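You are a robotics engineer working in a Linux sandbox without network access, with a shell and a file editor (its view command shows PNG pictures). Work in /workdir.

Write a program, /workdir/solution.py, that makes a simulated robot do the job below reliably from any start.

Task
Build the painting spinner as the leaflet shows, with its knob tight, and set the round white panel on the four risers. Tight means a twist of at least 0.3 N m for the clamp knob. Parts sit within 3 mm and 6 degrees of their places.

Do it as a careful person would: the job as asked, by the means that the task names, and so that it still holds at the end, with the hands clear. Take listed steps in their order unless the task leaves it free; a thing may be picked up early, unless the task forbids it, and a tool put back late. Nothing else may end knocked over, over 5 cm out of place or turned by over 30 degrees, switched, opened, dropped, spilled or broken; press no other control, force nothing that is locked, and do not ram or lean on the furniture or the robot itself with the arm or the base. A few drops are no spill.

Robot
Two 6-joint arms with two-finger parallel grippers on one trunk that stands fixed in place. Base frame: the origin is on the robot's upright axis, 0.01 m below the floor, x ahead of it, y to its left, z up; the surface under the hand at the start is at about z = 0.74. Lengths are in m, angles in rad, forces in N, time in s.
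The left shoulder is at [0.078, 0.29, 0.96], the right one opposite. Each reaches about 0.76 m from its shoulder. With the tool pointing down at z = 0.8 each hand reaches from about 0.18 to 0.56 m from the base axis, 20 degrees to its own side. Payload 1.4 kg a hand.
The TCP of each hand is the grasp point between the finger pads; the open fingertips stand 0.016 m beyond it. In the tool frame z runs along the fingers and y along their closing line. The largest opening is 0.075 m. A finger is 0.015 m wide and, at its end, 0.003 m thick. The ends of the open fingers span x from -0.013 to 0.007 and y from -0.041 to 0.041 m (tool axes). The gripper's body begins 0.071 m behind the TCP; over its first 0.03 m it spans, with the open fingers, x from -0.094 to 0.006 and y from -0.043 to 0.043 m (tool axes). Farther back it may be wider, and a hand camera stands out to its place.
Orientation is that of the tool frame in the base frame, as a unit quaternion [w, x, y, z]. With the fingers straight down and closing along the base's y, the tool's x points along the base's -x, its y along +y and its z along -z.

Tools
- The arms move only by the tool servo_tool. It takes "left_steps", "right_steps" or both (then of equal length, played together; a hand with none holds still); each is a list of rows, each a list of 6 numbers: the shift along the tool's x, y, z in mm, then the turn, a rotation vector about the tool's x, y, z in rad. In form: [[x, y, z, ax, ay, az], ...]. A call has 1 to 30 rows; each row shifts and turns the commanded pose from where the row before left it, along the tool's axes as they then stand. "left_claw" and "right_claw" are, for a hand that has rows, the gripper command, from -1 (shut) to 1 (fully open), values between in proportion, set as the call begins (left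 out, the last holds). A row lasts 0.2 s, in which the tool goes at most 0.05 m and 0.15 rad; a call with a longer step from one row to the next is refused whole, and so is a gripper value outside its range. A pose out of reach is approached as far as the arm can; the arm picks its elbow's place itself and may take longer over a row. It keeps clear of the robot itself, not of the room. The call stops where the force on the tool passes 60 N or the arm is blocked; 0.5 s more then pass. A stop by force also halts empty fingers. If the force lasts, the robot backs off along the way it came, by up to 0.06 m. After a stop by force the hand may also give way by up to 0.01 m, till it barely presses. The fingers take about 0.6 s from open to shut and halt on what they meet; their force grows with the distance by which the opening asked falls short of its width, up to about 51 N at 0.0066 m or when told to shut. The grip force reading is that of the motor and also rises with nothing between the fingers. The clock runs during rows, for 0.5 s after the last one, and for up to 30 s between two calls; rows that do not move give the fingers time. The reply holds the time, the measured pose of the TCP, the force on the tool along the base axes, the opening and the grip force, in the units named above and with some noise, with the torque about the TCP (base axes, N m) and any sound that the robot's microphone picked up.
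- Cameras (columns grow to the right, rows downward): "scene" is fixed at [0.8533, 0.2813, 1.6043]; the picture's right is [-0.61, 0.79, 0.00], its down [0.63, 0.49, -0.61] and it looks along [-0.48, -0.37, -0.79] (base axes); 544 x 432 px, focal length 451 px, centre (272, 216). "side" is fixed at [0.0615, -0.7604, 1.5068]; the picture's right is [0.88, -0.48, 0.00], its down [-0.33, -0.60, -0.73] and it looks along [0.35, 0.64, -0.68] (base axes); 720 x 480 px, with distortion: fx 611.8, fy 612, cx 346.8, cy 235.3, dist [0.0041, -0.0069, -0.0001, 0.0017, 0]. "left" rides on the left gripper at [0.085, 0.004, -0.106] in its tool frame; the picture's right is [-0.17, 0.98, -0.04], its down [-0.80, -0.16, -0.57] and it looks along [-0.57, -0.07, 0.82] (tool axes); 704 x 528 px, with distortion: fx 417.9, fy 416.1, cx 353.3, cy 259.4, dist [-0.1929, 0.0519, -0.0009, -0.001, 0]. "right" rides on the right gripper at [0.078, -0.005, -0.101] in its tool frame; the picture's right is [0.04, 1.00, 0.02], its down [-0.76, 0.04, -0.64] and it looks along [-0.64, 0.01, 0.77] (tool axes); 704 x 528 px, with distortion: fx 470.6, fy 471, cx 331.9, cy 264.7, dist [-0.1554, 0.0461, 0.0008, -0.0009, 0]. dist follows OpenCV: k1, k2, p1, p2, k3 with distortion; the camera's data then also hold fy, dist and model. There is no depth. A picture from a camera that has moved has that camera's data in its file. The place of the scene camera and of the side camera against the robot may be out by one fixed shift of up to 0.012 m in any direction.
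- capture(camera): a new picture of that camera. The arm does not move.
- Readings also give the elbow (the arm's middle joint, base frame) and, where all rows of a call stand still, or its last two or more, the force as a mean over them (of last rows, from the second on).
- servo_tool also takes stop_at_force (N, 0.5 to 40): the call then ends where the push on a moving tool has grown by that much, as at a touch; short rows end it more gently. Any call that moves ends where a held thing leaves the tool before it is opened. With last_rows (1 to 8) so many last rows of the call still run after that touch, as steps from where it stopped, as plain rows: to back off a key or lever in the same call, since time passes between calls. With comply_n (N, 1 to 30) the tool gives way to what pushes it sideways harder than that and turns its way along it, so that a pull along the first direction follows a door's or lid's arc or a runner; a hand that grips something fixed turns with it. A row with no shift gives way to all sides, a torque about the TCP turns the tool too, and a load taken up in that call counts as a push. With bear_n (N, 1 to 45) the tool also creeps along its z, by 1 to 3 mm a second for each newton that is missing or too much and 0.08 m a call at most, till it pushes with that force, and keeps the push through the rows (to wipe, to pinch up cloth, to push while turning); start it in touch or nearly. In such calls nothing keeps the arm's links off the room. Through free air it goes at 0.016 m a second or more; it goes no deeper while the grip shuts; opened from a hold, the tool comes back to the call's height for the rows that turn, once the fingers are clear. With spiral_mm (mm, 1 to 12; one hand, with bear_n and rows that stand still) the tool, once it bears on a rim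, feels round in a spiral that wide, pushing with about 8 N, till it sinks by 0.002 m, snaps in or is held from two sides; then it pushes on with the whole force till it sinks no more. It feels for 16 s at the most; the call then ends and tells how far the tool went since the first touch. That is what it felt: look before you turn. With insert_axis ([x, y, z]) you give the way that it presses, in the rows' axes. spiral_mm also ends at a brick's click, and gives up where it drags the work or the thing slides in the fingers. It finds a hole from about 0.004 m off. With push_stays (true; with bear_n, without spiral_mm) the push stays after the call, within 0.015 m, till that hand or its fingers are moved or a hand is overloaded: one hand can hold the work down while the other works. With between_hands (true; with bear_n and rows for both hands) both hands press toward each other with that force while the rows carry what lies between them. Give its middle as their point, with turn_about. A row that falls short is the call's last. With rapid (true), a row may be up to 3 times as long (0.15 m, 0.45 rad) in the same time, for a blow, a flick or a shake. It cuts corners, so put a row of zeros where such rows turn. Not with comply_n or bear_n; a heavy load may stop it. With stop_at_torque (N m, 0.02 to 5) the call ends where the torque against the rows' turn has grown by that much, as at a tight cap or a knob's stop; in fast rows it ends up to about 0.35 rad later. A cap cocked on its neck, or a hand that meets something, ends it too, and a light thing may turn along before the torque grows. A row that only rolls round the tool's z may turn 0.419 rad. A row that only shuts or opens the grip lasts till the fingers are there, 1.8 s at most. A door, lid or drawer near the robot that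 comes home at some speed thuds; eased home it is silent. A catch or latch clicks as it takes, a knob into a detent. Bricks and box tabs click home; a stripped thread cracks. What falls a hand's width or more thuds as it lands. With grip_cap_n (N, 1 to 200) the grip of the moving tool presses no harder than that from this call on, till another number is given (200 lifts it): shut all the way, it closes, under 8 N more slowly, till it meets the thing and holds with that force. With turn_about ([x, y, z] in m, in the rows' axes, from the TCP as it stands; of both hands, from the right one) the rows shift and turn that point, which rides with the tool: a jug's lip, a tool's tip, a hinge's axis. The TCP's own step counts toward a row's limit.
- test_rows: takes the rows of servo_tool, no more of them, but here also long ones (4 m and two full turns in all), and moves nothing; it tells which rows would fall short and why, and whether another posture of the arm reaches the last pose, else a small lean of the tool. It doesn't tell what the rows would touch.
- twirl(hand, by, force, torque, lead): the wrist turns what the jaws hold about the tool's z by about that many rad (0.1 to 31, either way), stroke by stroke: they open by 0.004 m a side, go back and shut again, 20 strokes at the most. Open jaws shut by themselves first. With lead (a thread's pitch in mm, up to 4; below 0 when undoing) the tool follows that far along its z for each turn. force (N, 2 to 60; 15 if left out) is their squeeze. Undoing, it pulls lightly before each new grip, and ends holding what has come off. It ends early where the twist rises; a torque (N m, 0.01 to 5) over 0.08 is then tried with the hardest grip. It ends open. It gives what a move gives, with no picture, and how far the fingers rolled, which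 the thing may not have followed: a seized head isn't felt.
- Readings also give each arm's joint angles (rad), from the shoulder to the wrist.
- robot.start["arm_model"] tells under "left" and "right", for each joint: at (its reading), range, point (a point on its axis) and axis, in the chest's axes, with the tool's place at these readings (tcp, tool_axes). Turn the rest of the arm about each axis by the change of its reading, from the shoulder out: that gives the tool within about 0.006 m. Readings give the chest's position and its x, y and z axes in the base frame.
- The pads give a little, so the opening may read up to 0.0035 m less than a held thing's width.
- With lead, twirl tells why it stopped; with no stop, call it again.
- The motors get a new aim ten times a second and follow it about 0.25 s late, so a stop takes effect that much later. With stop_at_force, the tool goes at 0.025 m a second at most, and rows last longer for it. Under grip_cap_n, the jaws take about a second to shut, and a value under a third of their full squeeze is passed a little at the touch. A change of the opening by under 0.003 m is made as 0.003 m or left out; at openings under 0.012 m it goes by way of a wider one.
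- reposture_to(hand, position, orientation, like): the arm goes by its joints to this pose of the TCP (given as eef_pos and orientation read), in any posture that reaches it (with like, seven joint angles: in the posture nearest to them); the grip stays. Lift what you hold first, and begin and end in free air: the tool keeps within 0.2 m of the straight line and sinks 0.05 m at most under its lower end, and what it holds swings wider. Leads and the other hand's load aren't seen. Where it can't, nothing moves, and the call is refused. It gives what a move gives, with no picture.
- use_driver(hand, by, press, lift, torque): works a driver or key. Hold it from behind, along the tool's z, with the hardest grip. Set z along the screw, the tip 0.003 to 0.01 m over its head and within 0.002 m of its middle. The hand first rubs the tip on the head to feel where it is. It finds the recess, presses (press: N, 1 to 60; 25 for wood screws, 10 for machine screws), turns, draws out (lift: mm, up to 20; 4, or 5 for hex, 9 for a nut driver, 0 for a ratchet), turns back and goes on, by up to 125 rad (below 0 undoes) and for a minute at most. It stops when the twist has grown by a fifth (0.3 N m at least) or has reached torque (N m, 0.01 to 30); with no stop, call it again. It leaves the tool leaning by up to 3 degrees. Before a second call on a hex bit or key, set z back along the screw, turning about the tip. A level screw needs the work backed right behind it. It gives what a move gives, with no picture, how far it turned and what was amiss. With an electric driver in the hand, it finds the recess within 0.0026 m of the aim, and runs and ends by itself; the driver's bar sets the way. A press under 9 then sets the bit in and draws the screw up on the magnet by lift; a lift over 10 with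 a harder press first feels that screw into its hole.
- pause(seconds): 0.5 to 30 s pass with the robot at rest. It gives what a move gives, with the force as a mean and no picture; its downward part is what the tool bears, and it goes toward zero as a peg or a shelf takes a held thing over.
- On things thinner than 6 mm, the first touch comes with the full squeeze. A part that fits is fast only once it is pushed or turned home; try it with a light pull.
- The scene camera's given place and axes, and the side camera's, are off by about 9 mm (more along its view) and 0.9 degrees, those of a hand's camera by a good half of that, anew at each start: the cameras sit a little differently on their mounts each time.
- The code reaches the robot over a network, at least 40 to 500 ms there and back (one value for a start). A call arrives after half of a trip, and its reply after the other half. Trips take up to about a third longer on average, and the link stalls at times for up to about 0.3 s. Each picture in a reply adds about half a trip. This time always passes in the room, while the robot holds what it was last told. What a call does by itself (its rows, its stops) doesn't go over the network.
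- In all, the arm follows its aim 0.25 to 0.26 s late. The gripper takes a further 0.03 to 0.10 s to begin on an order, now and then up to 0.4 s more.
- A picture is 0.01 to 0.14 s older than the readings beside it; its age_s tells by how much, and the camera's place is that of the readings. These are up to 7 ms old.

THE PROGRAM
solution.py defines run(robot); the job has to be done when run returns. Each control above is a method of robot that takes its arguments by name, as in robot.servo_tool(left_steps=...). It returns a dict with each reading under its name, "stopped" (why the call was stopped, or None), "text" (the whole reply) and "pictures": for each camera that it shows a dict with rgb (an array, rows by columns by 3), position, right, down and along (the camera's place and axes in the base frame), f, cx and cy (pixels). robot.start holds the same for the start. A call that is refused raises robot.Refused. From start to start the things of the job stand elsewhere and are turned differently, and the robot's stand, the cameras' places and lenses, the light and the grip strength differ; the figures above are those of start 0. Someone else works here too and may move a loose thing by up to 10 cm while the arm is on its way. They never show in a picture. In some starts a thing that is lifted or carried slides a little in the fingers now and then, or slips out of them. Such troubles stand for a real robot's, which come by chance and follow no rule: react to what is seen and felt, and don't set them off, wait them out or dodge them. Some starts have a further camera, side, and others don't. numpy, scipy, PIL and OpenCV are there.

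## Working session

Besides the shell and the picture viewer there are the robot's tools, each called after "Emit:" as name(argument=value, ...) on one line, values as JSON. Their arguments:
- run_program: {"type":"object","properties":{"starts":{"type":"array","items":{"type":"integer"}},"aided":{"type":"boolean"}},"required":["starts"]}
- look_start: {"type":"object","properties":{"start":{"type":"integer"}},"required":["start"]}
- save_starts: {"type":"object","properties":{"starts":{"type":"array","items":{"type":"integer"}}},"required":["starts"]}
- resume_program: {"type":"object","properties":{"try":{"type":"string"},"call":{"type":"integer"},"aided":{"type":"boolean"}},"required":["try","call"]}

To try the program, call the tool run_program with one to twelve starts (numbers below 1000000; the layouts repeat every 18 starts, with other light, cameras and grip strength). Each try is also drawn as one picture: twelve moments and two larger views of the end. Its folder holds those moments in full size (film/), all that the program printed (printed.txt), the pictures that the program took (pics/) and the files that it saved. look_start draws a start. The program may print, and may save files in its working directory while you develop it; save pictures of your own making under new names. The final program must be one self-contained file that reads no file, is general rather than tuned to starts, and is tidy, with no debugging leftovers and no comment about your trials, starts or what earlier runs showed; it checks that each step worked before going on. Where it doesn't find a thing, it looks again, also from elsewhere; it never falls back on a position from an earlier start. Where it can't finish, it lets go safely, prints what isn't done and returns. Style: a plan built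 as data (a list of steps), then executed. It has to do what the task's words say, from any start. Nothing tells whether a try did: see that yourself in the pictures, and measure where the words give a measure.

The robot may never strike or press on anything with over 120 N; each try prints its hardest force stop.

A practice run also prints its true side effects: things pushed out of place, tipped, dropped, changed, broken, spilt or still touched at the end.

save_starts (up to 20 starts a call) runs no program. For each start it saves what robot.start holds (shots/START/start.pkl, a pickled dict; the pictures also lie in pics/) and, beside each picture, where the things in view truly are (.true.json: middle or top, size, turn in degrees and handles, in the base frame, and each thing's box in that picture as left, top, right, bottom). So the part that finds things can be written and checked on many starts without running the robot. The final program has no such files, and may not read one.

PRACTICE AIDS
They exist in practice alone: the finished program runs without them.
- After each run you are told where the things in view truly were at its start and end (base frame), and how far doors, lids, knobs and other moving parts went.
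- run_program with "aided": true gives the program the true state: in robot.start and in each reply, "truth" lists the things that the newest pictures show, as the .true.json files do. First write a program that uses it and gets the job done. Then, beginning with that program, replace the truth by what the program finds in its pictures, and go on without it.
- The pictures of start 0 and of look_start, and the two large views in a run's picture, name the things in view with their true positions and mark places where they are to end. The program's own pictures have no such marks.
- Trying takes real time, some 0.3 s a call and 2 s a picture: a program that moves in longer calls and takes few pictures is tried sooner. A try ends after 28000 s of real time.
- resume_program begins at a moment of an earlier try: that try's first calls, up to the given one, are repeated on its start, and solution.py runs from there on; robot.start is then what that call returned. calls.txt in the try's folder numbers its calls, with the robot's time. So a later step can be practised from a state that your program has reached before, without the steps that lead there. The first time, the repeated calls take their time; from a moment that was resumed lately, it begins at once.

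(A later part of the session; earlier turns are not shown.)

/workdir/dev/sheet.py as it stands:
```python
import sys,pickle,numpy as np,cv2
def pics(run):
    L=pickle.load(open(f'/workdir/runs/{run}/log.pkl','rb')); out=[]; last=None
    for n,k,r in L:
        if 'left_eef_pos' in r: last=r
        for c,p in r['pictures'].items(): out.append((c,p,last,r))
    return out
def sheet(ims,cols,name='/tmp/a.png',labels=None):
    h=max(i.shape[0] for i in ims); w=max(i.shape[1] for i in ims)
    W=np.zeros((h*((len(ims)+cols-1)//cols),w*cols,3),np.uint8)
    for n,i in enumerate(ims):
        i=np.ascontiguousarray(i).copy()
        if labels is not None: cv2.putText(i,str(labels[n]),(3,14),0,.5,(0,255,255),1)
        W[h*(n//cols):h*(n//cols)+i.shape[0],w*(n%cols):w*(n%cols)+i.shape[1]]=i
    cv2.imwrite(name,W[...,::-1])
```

```bash
cd /workdir && cat src/45_parts.py && cat src/30_shapes.py
```

```text
# ---------------------------------------------------------------- parts

FLIP = pose(turn=np.pi * X)
Tints = namedtuple("Tints", "red green blue edges corners")  # of a spot; its colours are taken against the board's


@dataclass(eq=False)
class Kind:
    """What a part is like, at the kit's full size."""
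    name: str
    shape: object  # makes its Shape
    colour: object  # how like it a spot is, from its Tints
    tips: tuple = ()  # heights of the fingertips over its underside when it is held
    sides: int = 24  # in how many turns about its axis it looks the same
    reversible: bool = False  # whether both faces are alike


FOOT = Kind("foot", foot_shape, lambda t: t.blue - t.red)
COLLAR = Kind("spacer collar", lambda: ring_shape(14, 16, 7), lambda t: -t.red, (3.5,), reversible=True)
BEARING = Kind("ball bearing", lambda: ring_shape(19, 12, 7, 9.7, 15.8),
               lambda t: t.red - t.green - np.abs(t.green - t.blue) / 2 + t.edges, (2.5,), reversible=True)
SHIELD = Kind("drip shield", lambda: ring_shape(28, 10, 6.5),
              lambda t: 2 * t.green - t.blue - t.red, (2,), reversible=True)
HUB = Kind("hub", hub_shape, lambda t: (t.corners + t.edges) * ramp(np.abs(t.red - t.blue), .5, .15), (28,), sides=4)
ARM = Kind("spinner arm", arm_shape, lambda t: t.edges, (2.5,), sides=2)
WASHER = Kind("washer", lambda: ring_shape(15, 3, 4.5), HUB.colour, (-2.5, -.5), reversible=True)
KNOB = Kind("clamp knob", knob_shape, lambda t: t.green - np.maximum(t.red, t.blue), (2.5,))
RISER = Kind("riser", riser_shape, lambda t: t.red - t.green, (18,))
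PANEL = Kind("panel", lambda: ring_shape(100, 12), lambda t: t.blue, reversible=True)


def rolls(axis, degrees):
    """Poses that turn about an axis."""
    return pose(turn=np.multiply.outer(np.array(degrees) * DEG, axis))


class Part:
    """One part of the kit. Its frame is in its middle, z along its axis."""

    def __init__(self, kind, scale):
        self.kind, self.scale = kind, scale
        shape = kind.shape()
        self.height = np.vstack(shape.solids)[:, 2].max() * scale
        self.shape = shape.finished(scale, self.height / scale / 2)
        self.at = None  # where it was seen last
        self.home = None  # its pose in its holder, if it has one
        self.lost = True  # whether it has to be looked for
        self.fitted = False  # whether it sits in its place on the spinner

    def width(self, grip):
        """The width between the fingers, which lie along one of the part's axes or on its round side."""
        sizes = np.ptp(self.shape.corners, axis=0)
        return sizes[np.abs(grip[:3, 1]).argmax()]

    def resting(self, at, height):
        """These poses, raised or lowered till the part stands at a height."""
        return raised(at, height - carry(at, self.shape.corners)[..., 2].min(-1))

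    def lies(self):
        """The tilts at which it may rest on a level surface."""
        return np.array({HUB: (0, 76), ARM: (0, 180), RISER: (90,)}.get(self.kind, (0, 90, 180))) * DEG

    def steady_lean(self):
        """How far it may lean when it is let go, and still settle as meant."""
        return .5 * np.arctan2(2 * self.shape.corners[:, 1].max(), self.height)

    def settled(self, at, height):
        """The pose in which it comes to rest on a level surface."""
        turns = self.lies() - tilt(at)
        return self.resting(about(place(at), unit(np.cross(Z, at[:3, 2])) * turns[np.abs(turns).argmin()]) @ at, height)

    def grips(self, shallow=False):
        """Poses of the tool in this part's frame, those in a row alike but for a turn; and each row's drawback.

        Shallow grips take the part by its upper rim, with the fingers' lowest corners.
        """
        faces = (0, 90, 180, 270) if self.kind is ARM else (0,) if self.kind is HUB else (0, 180)
        offsets = (-70, -48, 48, 70) if self.kind is ARM else (0,)
        face, pitch, offset, tips = grid(faces, span(88, 8), offsets, self.kind.tips).T
        tools = pose(offset[:, None] * X) @ pointing(0 * pitch, pitch * DEG) @ pose(-PAD)
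        if shallow:
            tools = pose(np.outer(pitch.clip(-16, 0) / 5, X)) @ tools
        tools = raised(tools, tips * self.scale + 4.5 * shallow - carry(tools, FINGER[1:3])[..., 2].min(1))
        tools = inverse(self.resting(rolls(X, face), 0)) @ tools
        turns = rolls(Z, np.arange(self.kind.sides) * 360 / self.kind.sides)
        drawbacks = (pitch / 40) ** 2 + np.abs(offset) / 100 + tips - tips[0] + 3 * shallow
        seen_end_on = (pitch > 44) & (self.kind is ARM)
        return turns @ tools[:, None], drawbacks + 3 * seen_end_on

    def turns(self, at):
        """The poses in which this part looks as in the given one."""
        poses = at @ rolls(Z, np.arange(self.kind.sides) * 360 / self.kind.sides)
        return np.concatenate([poses, poses @ FLIP]) if self.kind.reversible else poses

    def lookalikes(self, at):
        """The poses that a picture may mistake for this one: for an arm, those shifted by one hole."""
        pitch = (ARM_HOLES[1] - ARM_HOLES[0]) * self.scale
        return list(at @ pose(np.outer((-pitch, pitch), X))) if self.kind is ARM else []

    def attitudes(self, yaw):
        """The usual ways for it to lie: flat, and leaning or on its side. A long part lies at about this yaw."""
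        if self.kind is ARM:
            turned = rolls(Z, yaw + span(4, 1))[:, None]
            flat = turned @ rolls(X, (0, 90, 180, 270))
            other = turned[::2, None] @ rolls(Y, (-5, 5))[:, None] @ rolls(X, (0, 180))
        elif self.kind is HUB:
            flat, other = rolls(Z, range(0, 90, 6)), rolls(Z, range(0, 360, 8))[:, None] @ rolls(X, (76, 90, 140))
        elif self.kind is RISER:
            flat, other = (rolls(Z, range(0, 360, 10))[:, None] @ rolls(X, leans) for leans in ((90,), (65, 115)))
        else:
            leans = {FOOT: (12,), PANEL: (12,), WASHER: (10, 35), KNOB: (45, 90, 135)}.get(self.kind, (25, 45, 90))
            flat = rolls(X, (0, 180) if self.kind is KNOB else (0,))
            other = rolls(Z, range(0, 360, 15))[:, None] @ rolls(X, leans)
        return flat.reshape(-1, 4, 4), other.reshape(-1, 4, 4)

    def odd_attitudes(self, yaw):
        """All ways in which it may lean on something."""
        if self.kind is ARM:
            yaws, pitches, leans = grid(yaw + span(6, 2), span(30, 2.5), range(0, 360, 30)).T
            return rolls(Z, yaws) @ rolls(Y, pitches) @ rolls(X, leans)
        step, most = (4, 45) if self.kind in (FOOT, PANEL) else (12, 91 if self.kind.reversible else 180)
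        yaws, leans, turns = np.vstack([
            grid(np.arange(0, 360, step / np.sin(lean * DEG)), [lean], range(0, 360 // self.kind.sides, 15))
            for lean in range(step, most, step)]).T
        return rolls(Z, yaws) @ rolls(X, leans) @ rolls(Z, turns)

# ---------------------------------------------------------------- shapes

def bounding_planes(corners):
    """The faces of a convex solid and of the box round it, each as outward normal and offset."""
    normals = np.vstack([np.eye(3), -np.eye(3)])
    box = np.c_[normals, -(corners @ normals.T).max(0)]
    return np.unique(np.vstack([ConvexHull(corners).equations, box]).round(4), axis=0)


class Shape:
    """A rigid thing: convex solids, and the edges by which a camera knows it."""

    def __init__(self, spacing=2.5):
        self.spacing = spacing
        self.points, self.runs = np.zeros((0, 3)), np.zeros((0, 3))
        self.rounds = np.zeros((0, 5))  # point on an upright axis, radius, slope of the wall
        self.solids = []

    def edge(self, points, runs):
        self.points = np.vstack([self.points, points])
        self.runs = np.vstack([self.runs, np.broadcast_to(runs, points.shape)])
        return self

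    def steps(self, length):
        count = max(1, round(length / self.spacing))
        return (np.arange(count)[:, None] + .5) / count

    def line(self, a, b):
        a, b = np.array(a, float), np.array(b, float)
        return self.edge(a + self.steps(norm(b - a)) * (b - a), unit(b - a))

    def circle(self, radius, z, x=0):
        out = level(2 * np.pi * self.steps(max(2 * np.pi * radius, 14 * self.spacing))[:, 0])
        return self.edge(out * radius + [x, 0, z], np.cross(Z, out))

    def solid(self, corners):
        self.solids.append(np.array(corners, float))
        return self

    def cone(self, r0, z0, r1, z1, middle=(0, 0), outlined=True):
        if outlined:
            low, high = np.array([*middle, z0, r0]), np.array([*middle, z1, r1])
            rows = low + self.steps(z1 - z0) * (high - low)
            self.rounds = np.vstack([self.rounds, np.c_[rows, np.full(len(rows), (r1 - r0) / (z1 - z0))]])
        out = level(np.arange(20) * np.pi / 10)
        return self.solid(np.vstack([out * r0 + [*middle, z0], out * r1 + [*middle, z1]]))

    def drum(self, radius, z0, z1):
        return self.cone(radius, z0, radius, z1).circle(radius, z0).circle(radius, z1)

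    def box(self, low, high, outlined=True):
        corners = grid(*zip(low, high))
        for i, bit in product(range(8), (1, 2, 4)):
            if outlined and not i & bit:
                self.line(corners[i], corners[i | bit])
        return self.solid(corners)

    def join(self, other, at):
        """Add another shape, turned about the upright axis or flipped."""
        self.edge(carry(at, other.points), other.runs @ at[:3, :3].T)
        self.rounds = np.vstack([self.rounds, np.c_[carry(at, other.rounds[:, :3]), other.rounds[:, 3:]]])
        self.solids += [carry(at, corners) for corners in other.solids]
        return self

    def finished(self, scale=1., lower=0.):
        """This shape lowered and scaled, with its faces and surface points worked out."""
        self.points = (self.points - lower * Z) * scale
        self.rounds = (self.rounds - [0, 0, lower, 0, 0]) * [scale, scale, scale, scale, 1]
        self.solids = [(corners - lower * Z) * scale for corners in self.solids]
        self.corners = np.vstack(self.solids)
        self.middles = np.array([corners.mean(0) for corners in self.solids])
        self.skin = np.vstack([self.corners, self.points[::3]])
        self.size = norm(self.corners, axis=1).max()
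        self.faces = [bounding_planes(corners) for corners in self.solids]
        return self

    def hides(self, points, eye, margin=-.2):
        """Which points the solids, grown by the margin, hide from the eye."""
        hidden = np.zeros(len(points), bool)
        for faces in self.faces:
            here = points @ faces[:, :3].T + faces[:, 3] - margin
            there = faces[:, :3] @ eye + faces[:, 3] - margin
            cut = here / (here - there + 1e-9)
            hidden |= (np.where(here > there, cut, 0).max(1).clip(0)
                       < np.where(here < there, cut, 1).min(1).clip(None, 1))
        return hidden

    def distance(self, points):
        """A lower bound on each point's distance from the solids, negative inside."""
        return np.min([(points @ f[:, :3].T + f[:, 3]).max(-1) for f in self.faces], axis=0)

    def apart(self, poses, other, at, enough=40.):
        """The gap to another shape, for each of these poses."""
        between = inverse(at) @ poses
        gaps = np.full(len(poses), enough)
        near = ((self.distance(place(inverse(between))) < other.size + enough)
                & (other.distance(place(between)) < self.size + enough))
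        if near.any():
            gaps[near] = np.minimum(other.distance(carry(between[near], self.skin)).min(1),
                                    self.distance(carry(inverse(between[near]), other.skin)).min(1))
        return np.minimum(gaps, enough)

    def cuts_into(self, own_at, other, at):
        """Whether this shape reaches deep into another, or either holds the middle of one of the other's solids."""
        between = inverse(at) @ own_at
        return min(other.distance(carry(between, self.skin)).min() + 4,
                   other.distance(carry(between, self.middles)).min(),
                   self.distance(carry(inverse(between), other.middles)).min()) < 0

    def outline(self, eye):
        """Points on the edges that the eye sees, and the edges' directions there."""
        middle, radius, slope = self.rounds[:, :3], self.rounds[:, 3], self.rounds[:, 4]
        sight = eye - middle
        half = np.arccos(np.clip((radius + slope * sight[:, 2]) / norm(sight[:, :2], axis=1), -1, 1))
        points, runs = [self.points], [self.runs]
        for sign in (-1, 1):
            out = level(heading(sight) + sign * half)
            points.append(middle + radius[:, None] * out)
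            runs.append(unit(Z + slope[:, None] * out))
        points, runs = np.vstack(points), np.vstack(runs)
        seen = ~self.hides(points, eye) & (np.abs(dot(runs, unit(eye - points))) < .97)
        return points[seen], runs[seen]


# The kit at full size; the board's frame is on its top, in the middle of the foot.
BOARD_LOW, BOARD_HIGH = np.array([-180, -430, -16]), np.array([160, 430, 0])
FOOT_RADIUS, BOSS_TOP, SPINDLE_TOP = 75, 23, 88
HUB_PLATE, HUB_HEIGHT = 38, 62
ARM_HOLES, ARM_HEIGHT = (78, 106, 134), 14
RISER_PEG, RISER_SHOULDER, RISER_HEIGHT = 11, 37, 51
RACK_HOLES = np.array([[-37 + 55 * i, -144.6, 4] for i in (-1.5, -.5, .5, 1.5)])
WASHER_PEG = np.array([-39.5, 280, 14])
PANEL_STAND = 55


def board_shape():
    shape = Shape(9).box(BOARD_LOW, BOARD_HIGH, outlined=False)
    top = grid(*zip(BOARD_LOW[:2], BOARD_HIGH[:2]), [0])[[0, 1, 3, 2]]
    for a, b in zip(top, np.roll(top, 1, 0)):
        shape.line(a, b)
    shape.box(RACK_HOLES[0] + [-22, -13, -4], RACK_HOLES[-1] + [22, 13, 11])
    return shape.cone(9, 0, 9, WASHER_PEG[2], WASHER_PEG[:2], outlined=False)


def foot_shape():
    shape = Shape(3.5).drum(FOOT_RADIUS, 0, 10).cone(FOOT_RADIUS, 10, 20, 17.3, outlined=False)
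    return shape.drum(20, 17.3, BOSS_TOP).cone(5.9, BOSS_TOP, 5.9, SPINDLE_TOP - 1.6).circle(4.3, SPINDLE_TOP)


def room_shape(scale, clutter):
    """The table, raised by the height of what may lie on it unseen, and the leaflet behind the board."""
    shape = Shape().box((-600, -900, -100), (600, 1200, BOARD_LOW[2] + clutter), outlined=False)
    leaflet = [grid((x, 400), (-210, 210), [z]) for x, z in ((188, -16), (290, 300))]
    return shape.solid(np.vstack(leaflet)).finished(scale)


def trunk_shape():
    """The beam that bears the arms, with the distance that the robot keeps from it, and the space by the wall."""
    shape = Shape(25).box((-160, -470, 775), (160, 470, 885))
    return shape.box((-300, -1000, 0), (1000, -800, 1500), outlined=False).finished()


def ring_shape(radius, height, *marks):
    shape = Shape(max(1.8, radius / 22)).drum(radius, 0, height)
    for mark, z in product(marks, (0, height)):
        shape.circle(mark, z)
    return shape


def hub_shape():
    shape = Shape().cone(18, 0, 18, 33).circle(18, 0).box((-26, -26, 33), (26, 26, HUB_PLATE))
    square = np.array([X + Y, Y - X, -X - Y, X - Y])
    for post in 19.35 * square:
        low, high, cap = (post + half * square + z * Z for half, z in ((6.65, HUB_PLATE), (6.65, 44.5), (4.65, 47.3)))
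        shape.solid(np.vstack([low, high, cap]))
        for i in range(4):
            shape.line(low[i], high[i]).line(high[i], high[i - 1]).line(cap[i], cap[i - 1])
            if norm((low[i] + low[i - 1])[:2] / 2) < norm(post):
                shape.line(low[i], low[i - 1])
    shape.spacing = 1.5
    return shape.cone(3.8, HUB_PLATE, 3.8, HUB_HEIGHT).circle(3, HUB_HEIGHT)


def arm_shape():
    """An arm with its notch up."""
    shape = Shape(4).box((12.5, -12, 0), (150, 12, ARM_HEIGHT)).box((-150, -12, 0), (-12.5, 12, ARM_HEIGHT))
    shape.box((-13, -12, 0), (13, 12, ARM_HEIGHT / 2)).circle(4.3, 0).circle(4.3, ARM_HEIGHT / 2)
    for x, sign, z in product(ARM_HOLES, (-1, 1), (0, ARM_HEIGHT)):
        shape.circle(4.3, z, sign * x)
    return shape


def knob_shape():
    shape = Shape(1.8).cone(16, 0, 16, 11.3).cone(16, 11.3, 15.5, 14.5).cone(15.5, 14.5, 5, 17, outlined=False)
    return shape.circle(16, 0).circle(15.5, 14.5).circle(4.5, 0)


def riser_shape():
    shape = Shape(2).drum(13, RISER_PEG, RISER_SHOULDER).cone(3.5, 0, 4, RISER_PEG, outlined=False)
    return shape.cone(5, RISER_SHOULDER, 5, 43).cone(5, 43, 2, RISER_HEIGHT)


# A finger in the tool's axes, its pad at y = 0, and the edges of it that its camera sees.
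FINGER = np.array([[-44, 0, -39], [-8.2, 0, 14.6], [4.8, 0, 15.9], [6.1, 2.5, 15.5],
                   [8.8, 5.75, -15.2], [11.35, 15.4, -44.9], [12.3, 0, -59.5]])
FINGER_EDGES = ((0, 1), (1, 2), (2, 3), (3, 4), (4, 5), (2, 6))
FINGER_SECTIONS = ((-7.5, 6, 2.6, 15.8), (-28.2, 8.8, 5.8, -15.2), (-62, 13, 22.2, -66))
PAD = np.array([-1, 0, 11])  # the middle of the pads' ends
FULL_OPENING = 75


def body_shape(opening):
    """The gripper without its fingers, with its camera and the camera's bracket."""
    half = max(46, opening / 2 + 23)
    shape = Shape().box((-102, -half, -100), (18, half, -65), outlined=False)
    shape.cone(35, -200, 35, -100, (-44, 0), outlined=False).box((-20, -7, -128), (84, 7, -112), outlined=False)
    return shape.solid(carry(pose((84, 0, -120), -40 * DEG * Y), grid(*[(-12, 12)] * 3)))


def throat_shape():
    """The space between the fingers, behind their ends."""
    shape = Shape(2)
    for x0, x1, _, z in FINGER_SECTIONS[1:]:
        shape.line((x0, -20, z), (x0, 20, z))
    return shape.solid(np.vstack([grid((x0, x1), (-20, 20), [z]) for x0, x1, _, z in FINGER_SECTIONS[1:]])).finished()


def hand_shape(opening):
    shape = body_shape(opening)
    for sign in (-1, 1):
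        def spread(points):
            return (points + opening / 2 * Y) * [1, sign, 1]
        for a, b in FINGER_EDGES:
            shape.line(*spread(FINGER[[a, b]]))
        sections = [spread(grid((x0, x1), (0, thick), [z])) for x0, x1, thick, z in FINGER_SECTIONS]
        shape.solid(np.vstack(sections[:2])).solid(np.vstack(sections[1:]))
    return shape.finished()
```

```bash
cd /workdir && ls runs/037_start173 runs/037_start173/states runs/037_start173/views | head -150 | tr '\n' ' '; cat dev/v.py; cat build.py
```

```text
runs/037_start173: calls.txt film film.png fits pics printed.txt servo.pkl solution.py states trace.txt views  runs/037_start173/states: 120.pkl 155.pkl 187.pkl 192.pkl 246.pkl 332.pkl 371.pkl 388.pkl 395.pkl 402.pkl 409.pkl 416.pkl 423.pkl 43.pkl 430.pkl 78.pkl  runs/037_start173/views: 0006.pkl 0008.pkl 0010.pkl 0012.pkl 0014.pkl 0016.pkl 0018.pkl 0020.pkl 0022.pkl 0025.pkl 0027.pkl 0029.pkl 0031.pkl 0033.pkl 0035.pkl 0037.pkl 0039.pkl 0041.pkl 0043.pkl 0047.pkl 0054.pkl 0059.pkl 0060.pkl 0077.pkl 0078.pkl 0082.pkl 0090.pkl 0095.pkl 0096.pkl 0119.pkl 0120.pkl 0125.pkl 0133.pkl 0137.pkl 0138.pkl 0154.pkl 0155.pkl 0159.pkl 0165.pkl 0169.pkl 0170.pkl 0186.pkl 0187.pkl 0192.pkl 0197.pkl 0199.pkl 0201.pkl 0203.pkl 0205.pkl 0207.pkl 0210.pkl 0212.pkl 0214.pkl 0219.pkl 0226.pkl 0230.pkl 0231.pkl 0245.pkl 0246.pkl 0251.pkl 0258.pkl 0262.pkl 0263.pkl 0323.pkl 0324.pkl 0328.pkl 0330.pkl 0332.pkl 0335.pkl 0337.pkl 0339.pkl 0341.pkl 0343.pkl 0345.pkl 0347.pkl 0349.pkl 0351.pkl 0353.pkl 0355.pkl 0357.pkl 0361.pkl 0376.pkl 0378.pkl 0380.pkl 0384.pkl 0386.pkl 0388.pkl 0391.pkl 0393.pkl 0395.pkl 0398.pkl 0400.pkl 0402.pkl 0405.pkl 0407.pkl 0409.pkl 0412.pkl 0414.pkl 0416.pkl 0419.pkl 0421.pkl 0423.pkl 0426.pkl 0428.pkl 0430.pkl """v.py RUN call... : full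 views with the believed parts drawn -> /tmp/a.png"""
import sys; sys.path.insert(0,'/workdir/dev')
exec(open('/workdir/dev/env.py').read())
K={k.name:k for k in list(globals().values()) if isinstance(k,Kind)}
ims=[]
for c in sys.argv[2:]:
    plain=c.endswith('p'); c=int(c.rstrip('p'))
    v=load_view('%s/views/%04d.pkl'%(sys.argv[1],c)); s=v.d['scale']; items=[(board_shape().finished(s),v.d['board'])]
    for n,at,held in v.d['parts']:
        if held: at=v.at@inverse(v.d['lens'])@inverse(v.d['grip'])
        if at is not None: items.append((Part(K[n],s).shape,at,(255,0,0) if held else (0,255,0)))
    im=show(v,[] if plain else items)[::-1,::-1].copy(); cv2.putText(im,str(c),(5,20),0,.7,(255,255,0),2); ims.append(im)
while len(ims)%2 and len(ims)>1: ims.append(0*ims[0])
cv2.imwrite('/tmp/a.png',np.vstack([np.hstack(ims[i:i+2]) for i in range(0,len(ims),2)])[...,::-1])
"""build.py            -> clean solution.py
   build.py dev [script] [state.pkl] -> with the harness"""
import glob,sys,re,base64,zlib,os
os.chdir('/workdir')
src=''.join(open(f).read() for f in sorted(glob.glob('src/*.py')))
if len(sys.argv)==1:
    src=''.join(l for l in src.splitlines(True) if not l.rstrip().endswith('# dev'))
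else:
    src+=open('dev/harness.py').read()+'STATE=None\n'
    for a in sys.argv[2:]:
        if a.endswith('.pkl'): src+='STATE=%r\n_D.calls=%s\n'%(base64.b64encode(zlib.compress(open(a,'rb').read())).decode(),os.path.basename(a)[:-4])
        else: src+=open(a).read()
compile(src,'solution.py','exec'); open('solution.py','w').write(src); print(len(src.splitlines()),'lines',len(src),'chars')
```

```bash
cd /workdir && OMP_NUM_THREADS=1 python dev/v.py runs/037_start173 262 263 323p 324p 330p 332p
```

```text
Traceback (most recent call last):
  File "/workdir/dev/v.py", line 8, in <module>
    v=load_view('%s/views/%04d.pkl'%(sys.argv[1],c)); s=v.d['scale']; items=[(board_shape().finished(s),v.d['board'])]
  File "<string>", line 29, in load_view
IndexError: list index out of range
```

View /tmp/a.png

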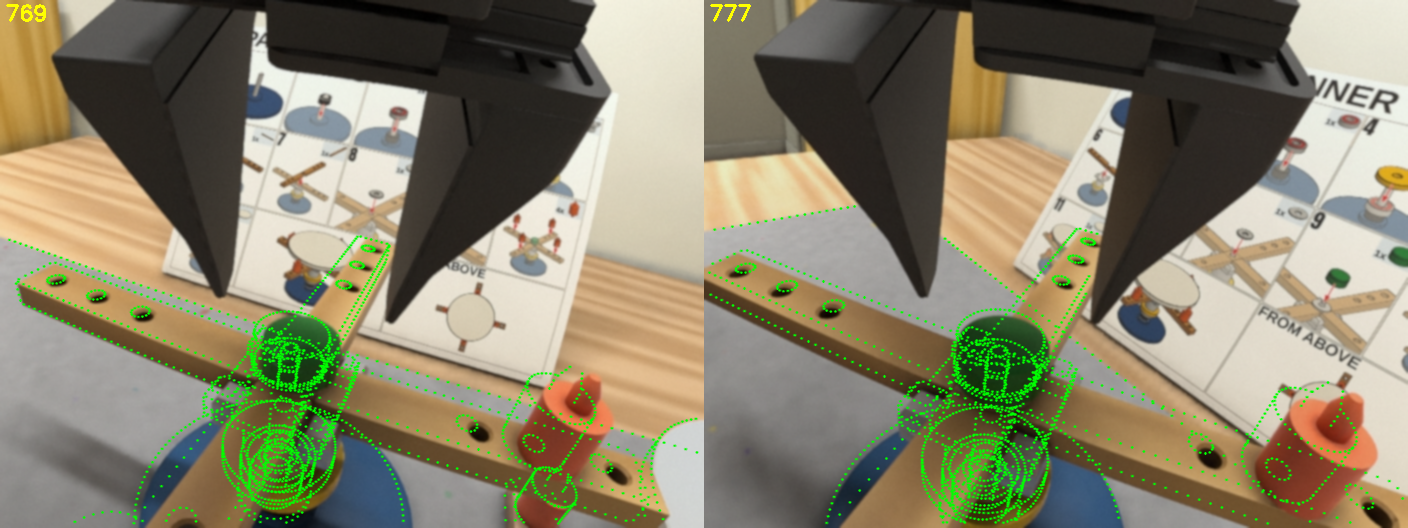

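```bash
cd /workdir && cat dev/env.py; ls runs/037_start173/pics | head -100 | tr '\n' ' '; ls runs/037_start173/film; df -h /workdir | tail -1
```

```text
import glob,pickle,os,sys,time
sys.path.insert(0,'/workdir/dev')
for _f in sorted(glob.glob('/workdir/src/[1-8]*.py')): exec(compile(open(_f).read(),_f,'exec'))
from truths import truth,STARTS
from sheet import sheet
np.set_printoptions(precision=2,suppress=True,linewidth=200)
def start(s): return pickle.load(open(f'/workdir/shots/{s}/start.pkl','rb'))
def toolpose(r,h):
    w,x,y,z=r[h+'_orientation']; return pose(np.array(r[h+'_eef_pos'])*1e3,Rotation.from_quat([x,y,z,w]).as_rotvec())
def show(v,items,z=1,mask=False):
    im=v.image*(.6+.4*v.clear[...,None]/255) +(1-v.clear[...,None]/255)*[0,0,50] if mask else v.image
    im=cv2.resize(im.clip(0,255).astype(np.uint8),None,fx=z,fy=z,interpolation=cv2.INTER_CUBIC)
    for it in items:
        for u in v.outline(it[0],it[1])[1]: cv2.circle(im,tuple(np.round(((u+.5)*z-.5)*16).astype(int)),11,it[2] if len(it)>2 else (0,255,0),-1,cv2.LINE_AA,4)
    return im
def zoom(v,items,p,mm=50,size=240):
    z=float(np.clip(size/(2*mm*v.focal[0]/norm(place(v.at)-p)),.5,6)); u=v.project(np.array(p)[None])[0]
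    return cv2.getRectSubPix(show(v,items,z),(size,size),tuple(np.clip(u,0,[v.image.shape[1]-1,v.image.shape[0]-1])*z))[::-1,::-1]
def trace(*a): print(*a)
def trace_view(b,v,f,g): print(v.arm.side[0],'sc %.2f n%d'%(f.score,f.count),'chg %.1f %.2f'%(norm(g[:3]),norm(g[3:])/DEG),'trim %.1f %.2f'%(norm(v.arm.trim[:3]),norm(v.arm.trim[3:])/DEG),'s%.4f'%b.scale,place(b.board).round(1))
def load_state(path):
    import io
    u=pickle.Unpickler(open(glob.glob('/workdir/runs/'+path)[0],'rb')); u.persistent_load=lambda k:None if k in('robot','none') else globals()[k]
    b=u.load(); b.__dict__.setdefault('surveyed',True); b.put_board(b.board,b.scale)
    for p in b.parts: p.shape=Part(p.kind,b.scale).shape; p.__dict__.setdefault('home',p.at if p.kind in(WASHER,RISER) and not p.fitted else None)
    for a in b.arms: a.body=body_shape(50).finished(); a.hands={}
    return b
def load_view(path):
    d=pickle.load(open(glob.glob(path if path[0]=='/' else '/workdir/runs/'+path)[0],'rb'))
    v=View(dict(d['pic'],rgb=cv2.imdecode(d['png'],1))); v.at=d['at']; v.clear=(cv2.imdecode(d['clear'],0)>0).astype(np.uint8)*255; v.d=d
    return v
def why(b,a,p,tool,op=None):
    poses=np.concatenate([raised(tool,[3,8]),backed(raised(tool,3),[20,APPROACH])]); h=a.hand(op or min(75,p.width+SPREAD)); read=a.reading(poses)
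    wrist=carry(poses@inverse(read),a.bones(a.joints(read))[:,-3:])
    for n,s,at in [('board',b.board_shape,b.board),('room',b.room_shape,b.board)]+[(q.kind.name,q.shape,q.at) for q in b.parts if q is not p and q.at is not None]:
        g=h.apart(poses,s,at); w=s.distance(carry(inverse(at),wrist)).min(1)-42
        if min(g.min(),w.min())<8: print('  ',n,g,w)
    print('   trunk',h.apart(read,b.TRUNK,np.eye(4)))
SURVEYS=[1,3,6,8,9,12,13,14,16,25]
def survey_of(s,run='013',redo=False):
    d=f'/workdir/runs/{run}_start{s}'; b=load_state(f'{run}_start{s}/states/42.pkl'); vs=[load_view(f) for f in sorted(glob.glob(d+'/views/*.pkl'))]
    T=pickle.load(open(d+'/truth.pkl','rb'))
    if redo:
        b.sightings=[]; b.surveyed=False; b.put_board(pose(place(b.board)+[10,5,5]),.96)
        for a in b.arms: a.errors=a.errors*0
        for v in vs*2:
            v.arm=b.arms[v.d['side']=='left']; v.read=v.d['read']; b.sightings=[x for x in b.sightings if x[1] is not v.read]; v.at=v.arm.truly(v.read)@v.arm.lens; b.register(v)
    r=np.array(sorted(t['centre'] for t in T if 'riser' in t['name']))*1e3; f=[t for t in T if 'foot' in t['name']][0]
    W=b.board@inverse(pose([f['centre'][0]*1e3,f['centre'][1]*1e3,f['foot_top_z'][0]*1e3],Z*heading(r[-1]-r[0])))
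    for t in T: t['p']=carry(W,np.array([t['centre']])*1e3)[0]
    return b,vs,T,norm(r[-1]-r[0])/165
def servo(run):
    out=[]
    with open(f'/workdir/runs/{run}/servo.pkl','rb') as f:
        while True:
            try: out.append(pickle.load(f))
            except EOFError: return out
def why(b,a,p,grip,at=None):
    at=p.at if at is None else at; tool=at@grip
    poses=np.concatenate([raised(tool,[3,13,28]),backed(raised(tool,3),[20,APPROACH])]); h=a.hand(min(75,p.width(grip)+9)); read=a.reading(poses)
    wrist=carry(poses@inverse(read),a.bones(a.joints(read))[:,-3:]); out=[]
    for n,s,w in [('board',b.board_shape,b.board),('room',b.room_shape,b.board)]+[(q.kind.name,q.shape,q.at) for q in b.parts if q is not p and q.at is not None]:
        g=h.apart(poses,s,w); ww=s.distance(carry(inverse(w),wrist)).min(1)-42; bb=a.body.apart(poses,s,w)
        if g.min()<2.5: out.append('%s hand%s'%(n,g.round()))
        if ww.min()<2.5: out.append('%s wrist%.0f'%(n,ww.min()))
        if bb.min()<4: out.append('%s body%.0f'%(n,bb.min()))
    t=h.apart(read,b.TRUNK,np.eye(4)).min()
    if t<3: out.append('trunk %.0f'%t)
    o=a.body.distance(carry(inverse(grip),p.shape.skin)).min()
    if o<4: out.append('own %.0f'%o)
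    return '; '.join(out)
def explain(b,p,n=8):
    G,D=p.grips()
    for a in b.arms:
        s=b.strain(a,p.at@G,25); c=D[:,None]+s+4*np.abs((p.at@G)[...,2,1]); print(a.side,'reachable',np.isfinite(c).sum())
        for k in np.argsort(c,axis=None)[:n]:
            i=np.unravel_index(k,c.shape)
            if np.isfinite(c[i]): t=p.at@G[i]; print('  ',[int(x) for x in i],'c %.1f lean %.0f rel %.0f roll %.0f'%(c[i],180-tilt(t)/DEG,180-tilt(G[i])/DEG,np.arcsin(t[2,1])/DEG),'sq %.1f'%b.squeeze(a,p,p.at,G[i])[0],why(b,a,p,G[i]))
def top(b,size=520,extra=()):
    im=np.full((int(size*.62),size,3),255,np.uint8); k=size/1350
    P=lambda p:np.c_[(700-p[:,1])*k,(850-p[:,0])*k].round().astype(np.int32)
    items=[(b.board_shape,b.board,(160,160,160)),(b.room_shape,b.board,(200,200,100)),(b.TRUNK,np.eye(4),(0,0,0))]+[(p.shape,p.at,(200,0,0) if 5<tilt(p.at)/DEG<175 else (0,0,200)) for p in b.parts]+[(*e,(0,160,0)) for e in extra]
    for s,at,c in items:
        for so in s.solids: cv2.polylines(im,[cv2.convexHull(P(carry(at,so)))],True,c,1,cv2.LINE_AA)
    for p in b.parts: cv2.putText(im,p.kind.name.split()[-1][0],tuple(P(place(p.at)[None])[0]+[6,-4]),0,.4,(0,0,0))
    for a in b.arms: cv2.circle(im,tuple(P(a.root[None])[0]),3,(0,0,0),-1); cv2.circle(im,tuple(P(a.root[None])[0]),int(600*k),(220,220,220),1)
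    return im
def true_of(*a): return ''
000_left.json 000_left.png 000_right.json 000_right.png 000_scene.json 000_scene.png 000_side.json 000_side.png 001_right.json 001_right.png 002_left.json 002_left.png 007_right.json 007_right.png 010_right.json 010_right.png 012_right.json 012_right.png 015_right.json 015_right.png 017_right.json 017_right.png 020_right.json 020_right.png 022_right.json 022_right.png 025_right.json 025_right.png 027_right.json 027_right.png 031_left.json 031_left.png 034_left.json 034_left.png 037_left.json 037_left.png 039_left.json 039_left.png 042_left.json 042_left.png 044_left.json 044_left.png 047_left.json 047_left.png 049_left.json 049_left.png 051_left.json 051_left.png 054_left.json 054_left.png 060_right.json 060_right.png 068_right.json 068_right.png 075_right.json 075_right.png 076_left.json 076_left.png 095_right.json 095_right.png 096_left.json 096_left.png 101_left.json 101_left.png 110_left.json 110_left.png 116_left.json 116_left.png 117_right.json 117_right.png 143_right.json 143_right.png 144_left.json 144_left.png 150_left.json 150_left.png 158_left.json 158_left.png 163_left.json 163_left.png 164_right.json 164_right.png 182_right.json 182_right.png 183_left.json 183_left.png 188_right.json 188_right.png 194_right.json 194_right.png 199_right.json 199_right.png 200_left.json 200_left.png 217_right.json 217_right.png 218_left.json 218_left.png 223_right.json 223_right.png 00_0s.png
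01_24s.png
02_60s.png
03_115s.png
04_148s.png
05_213s.png
06_268s.png
07_375s.png
08_466s.png
09_579s.png
10_865s.png
11_920s.png
/dev/vda        252G   12G   71G  14% /
```

```bash
cd /workdir && OMP_NUM_THREADS=1 python dev/v.py 037_start173 262 263 323p 324p 330p 332p
```

```text
(no output)
```

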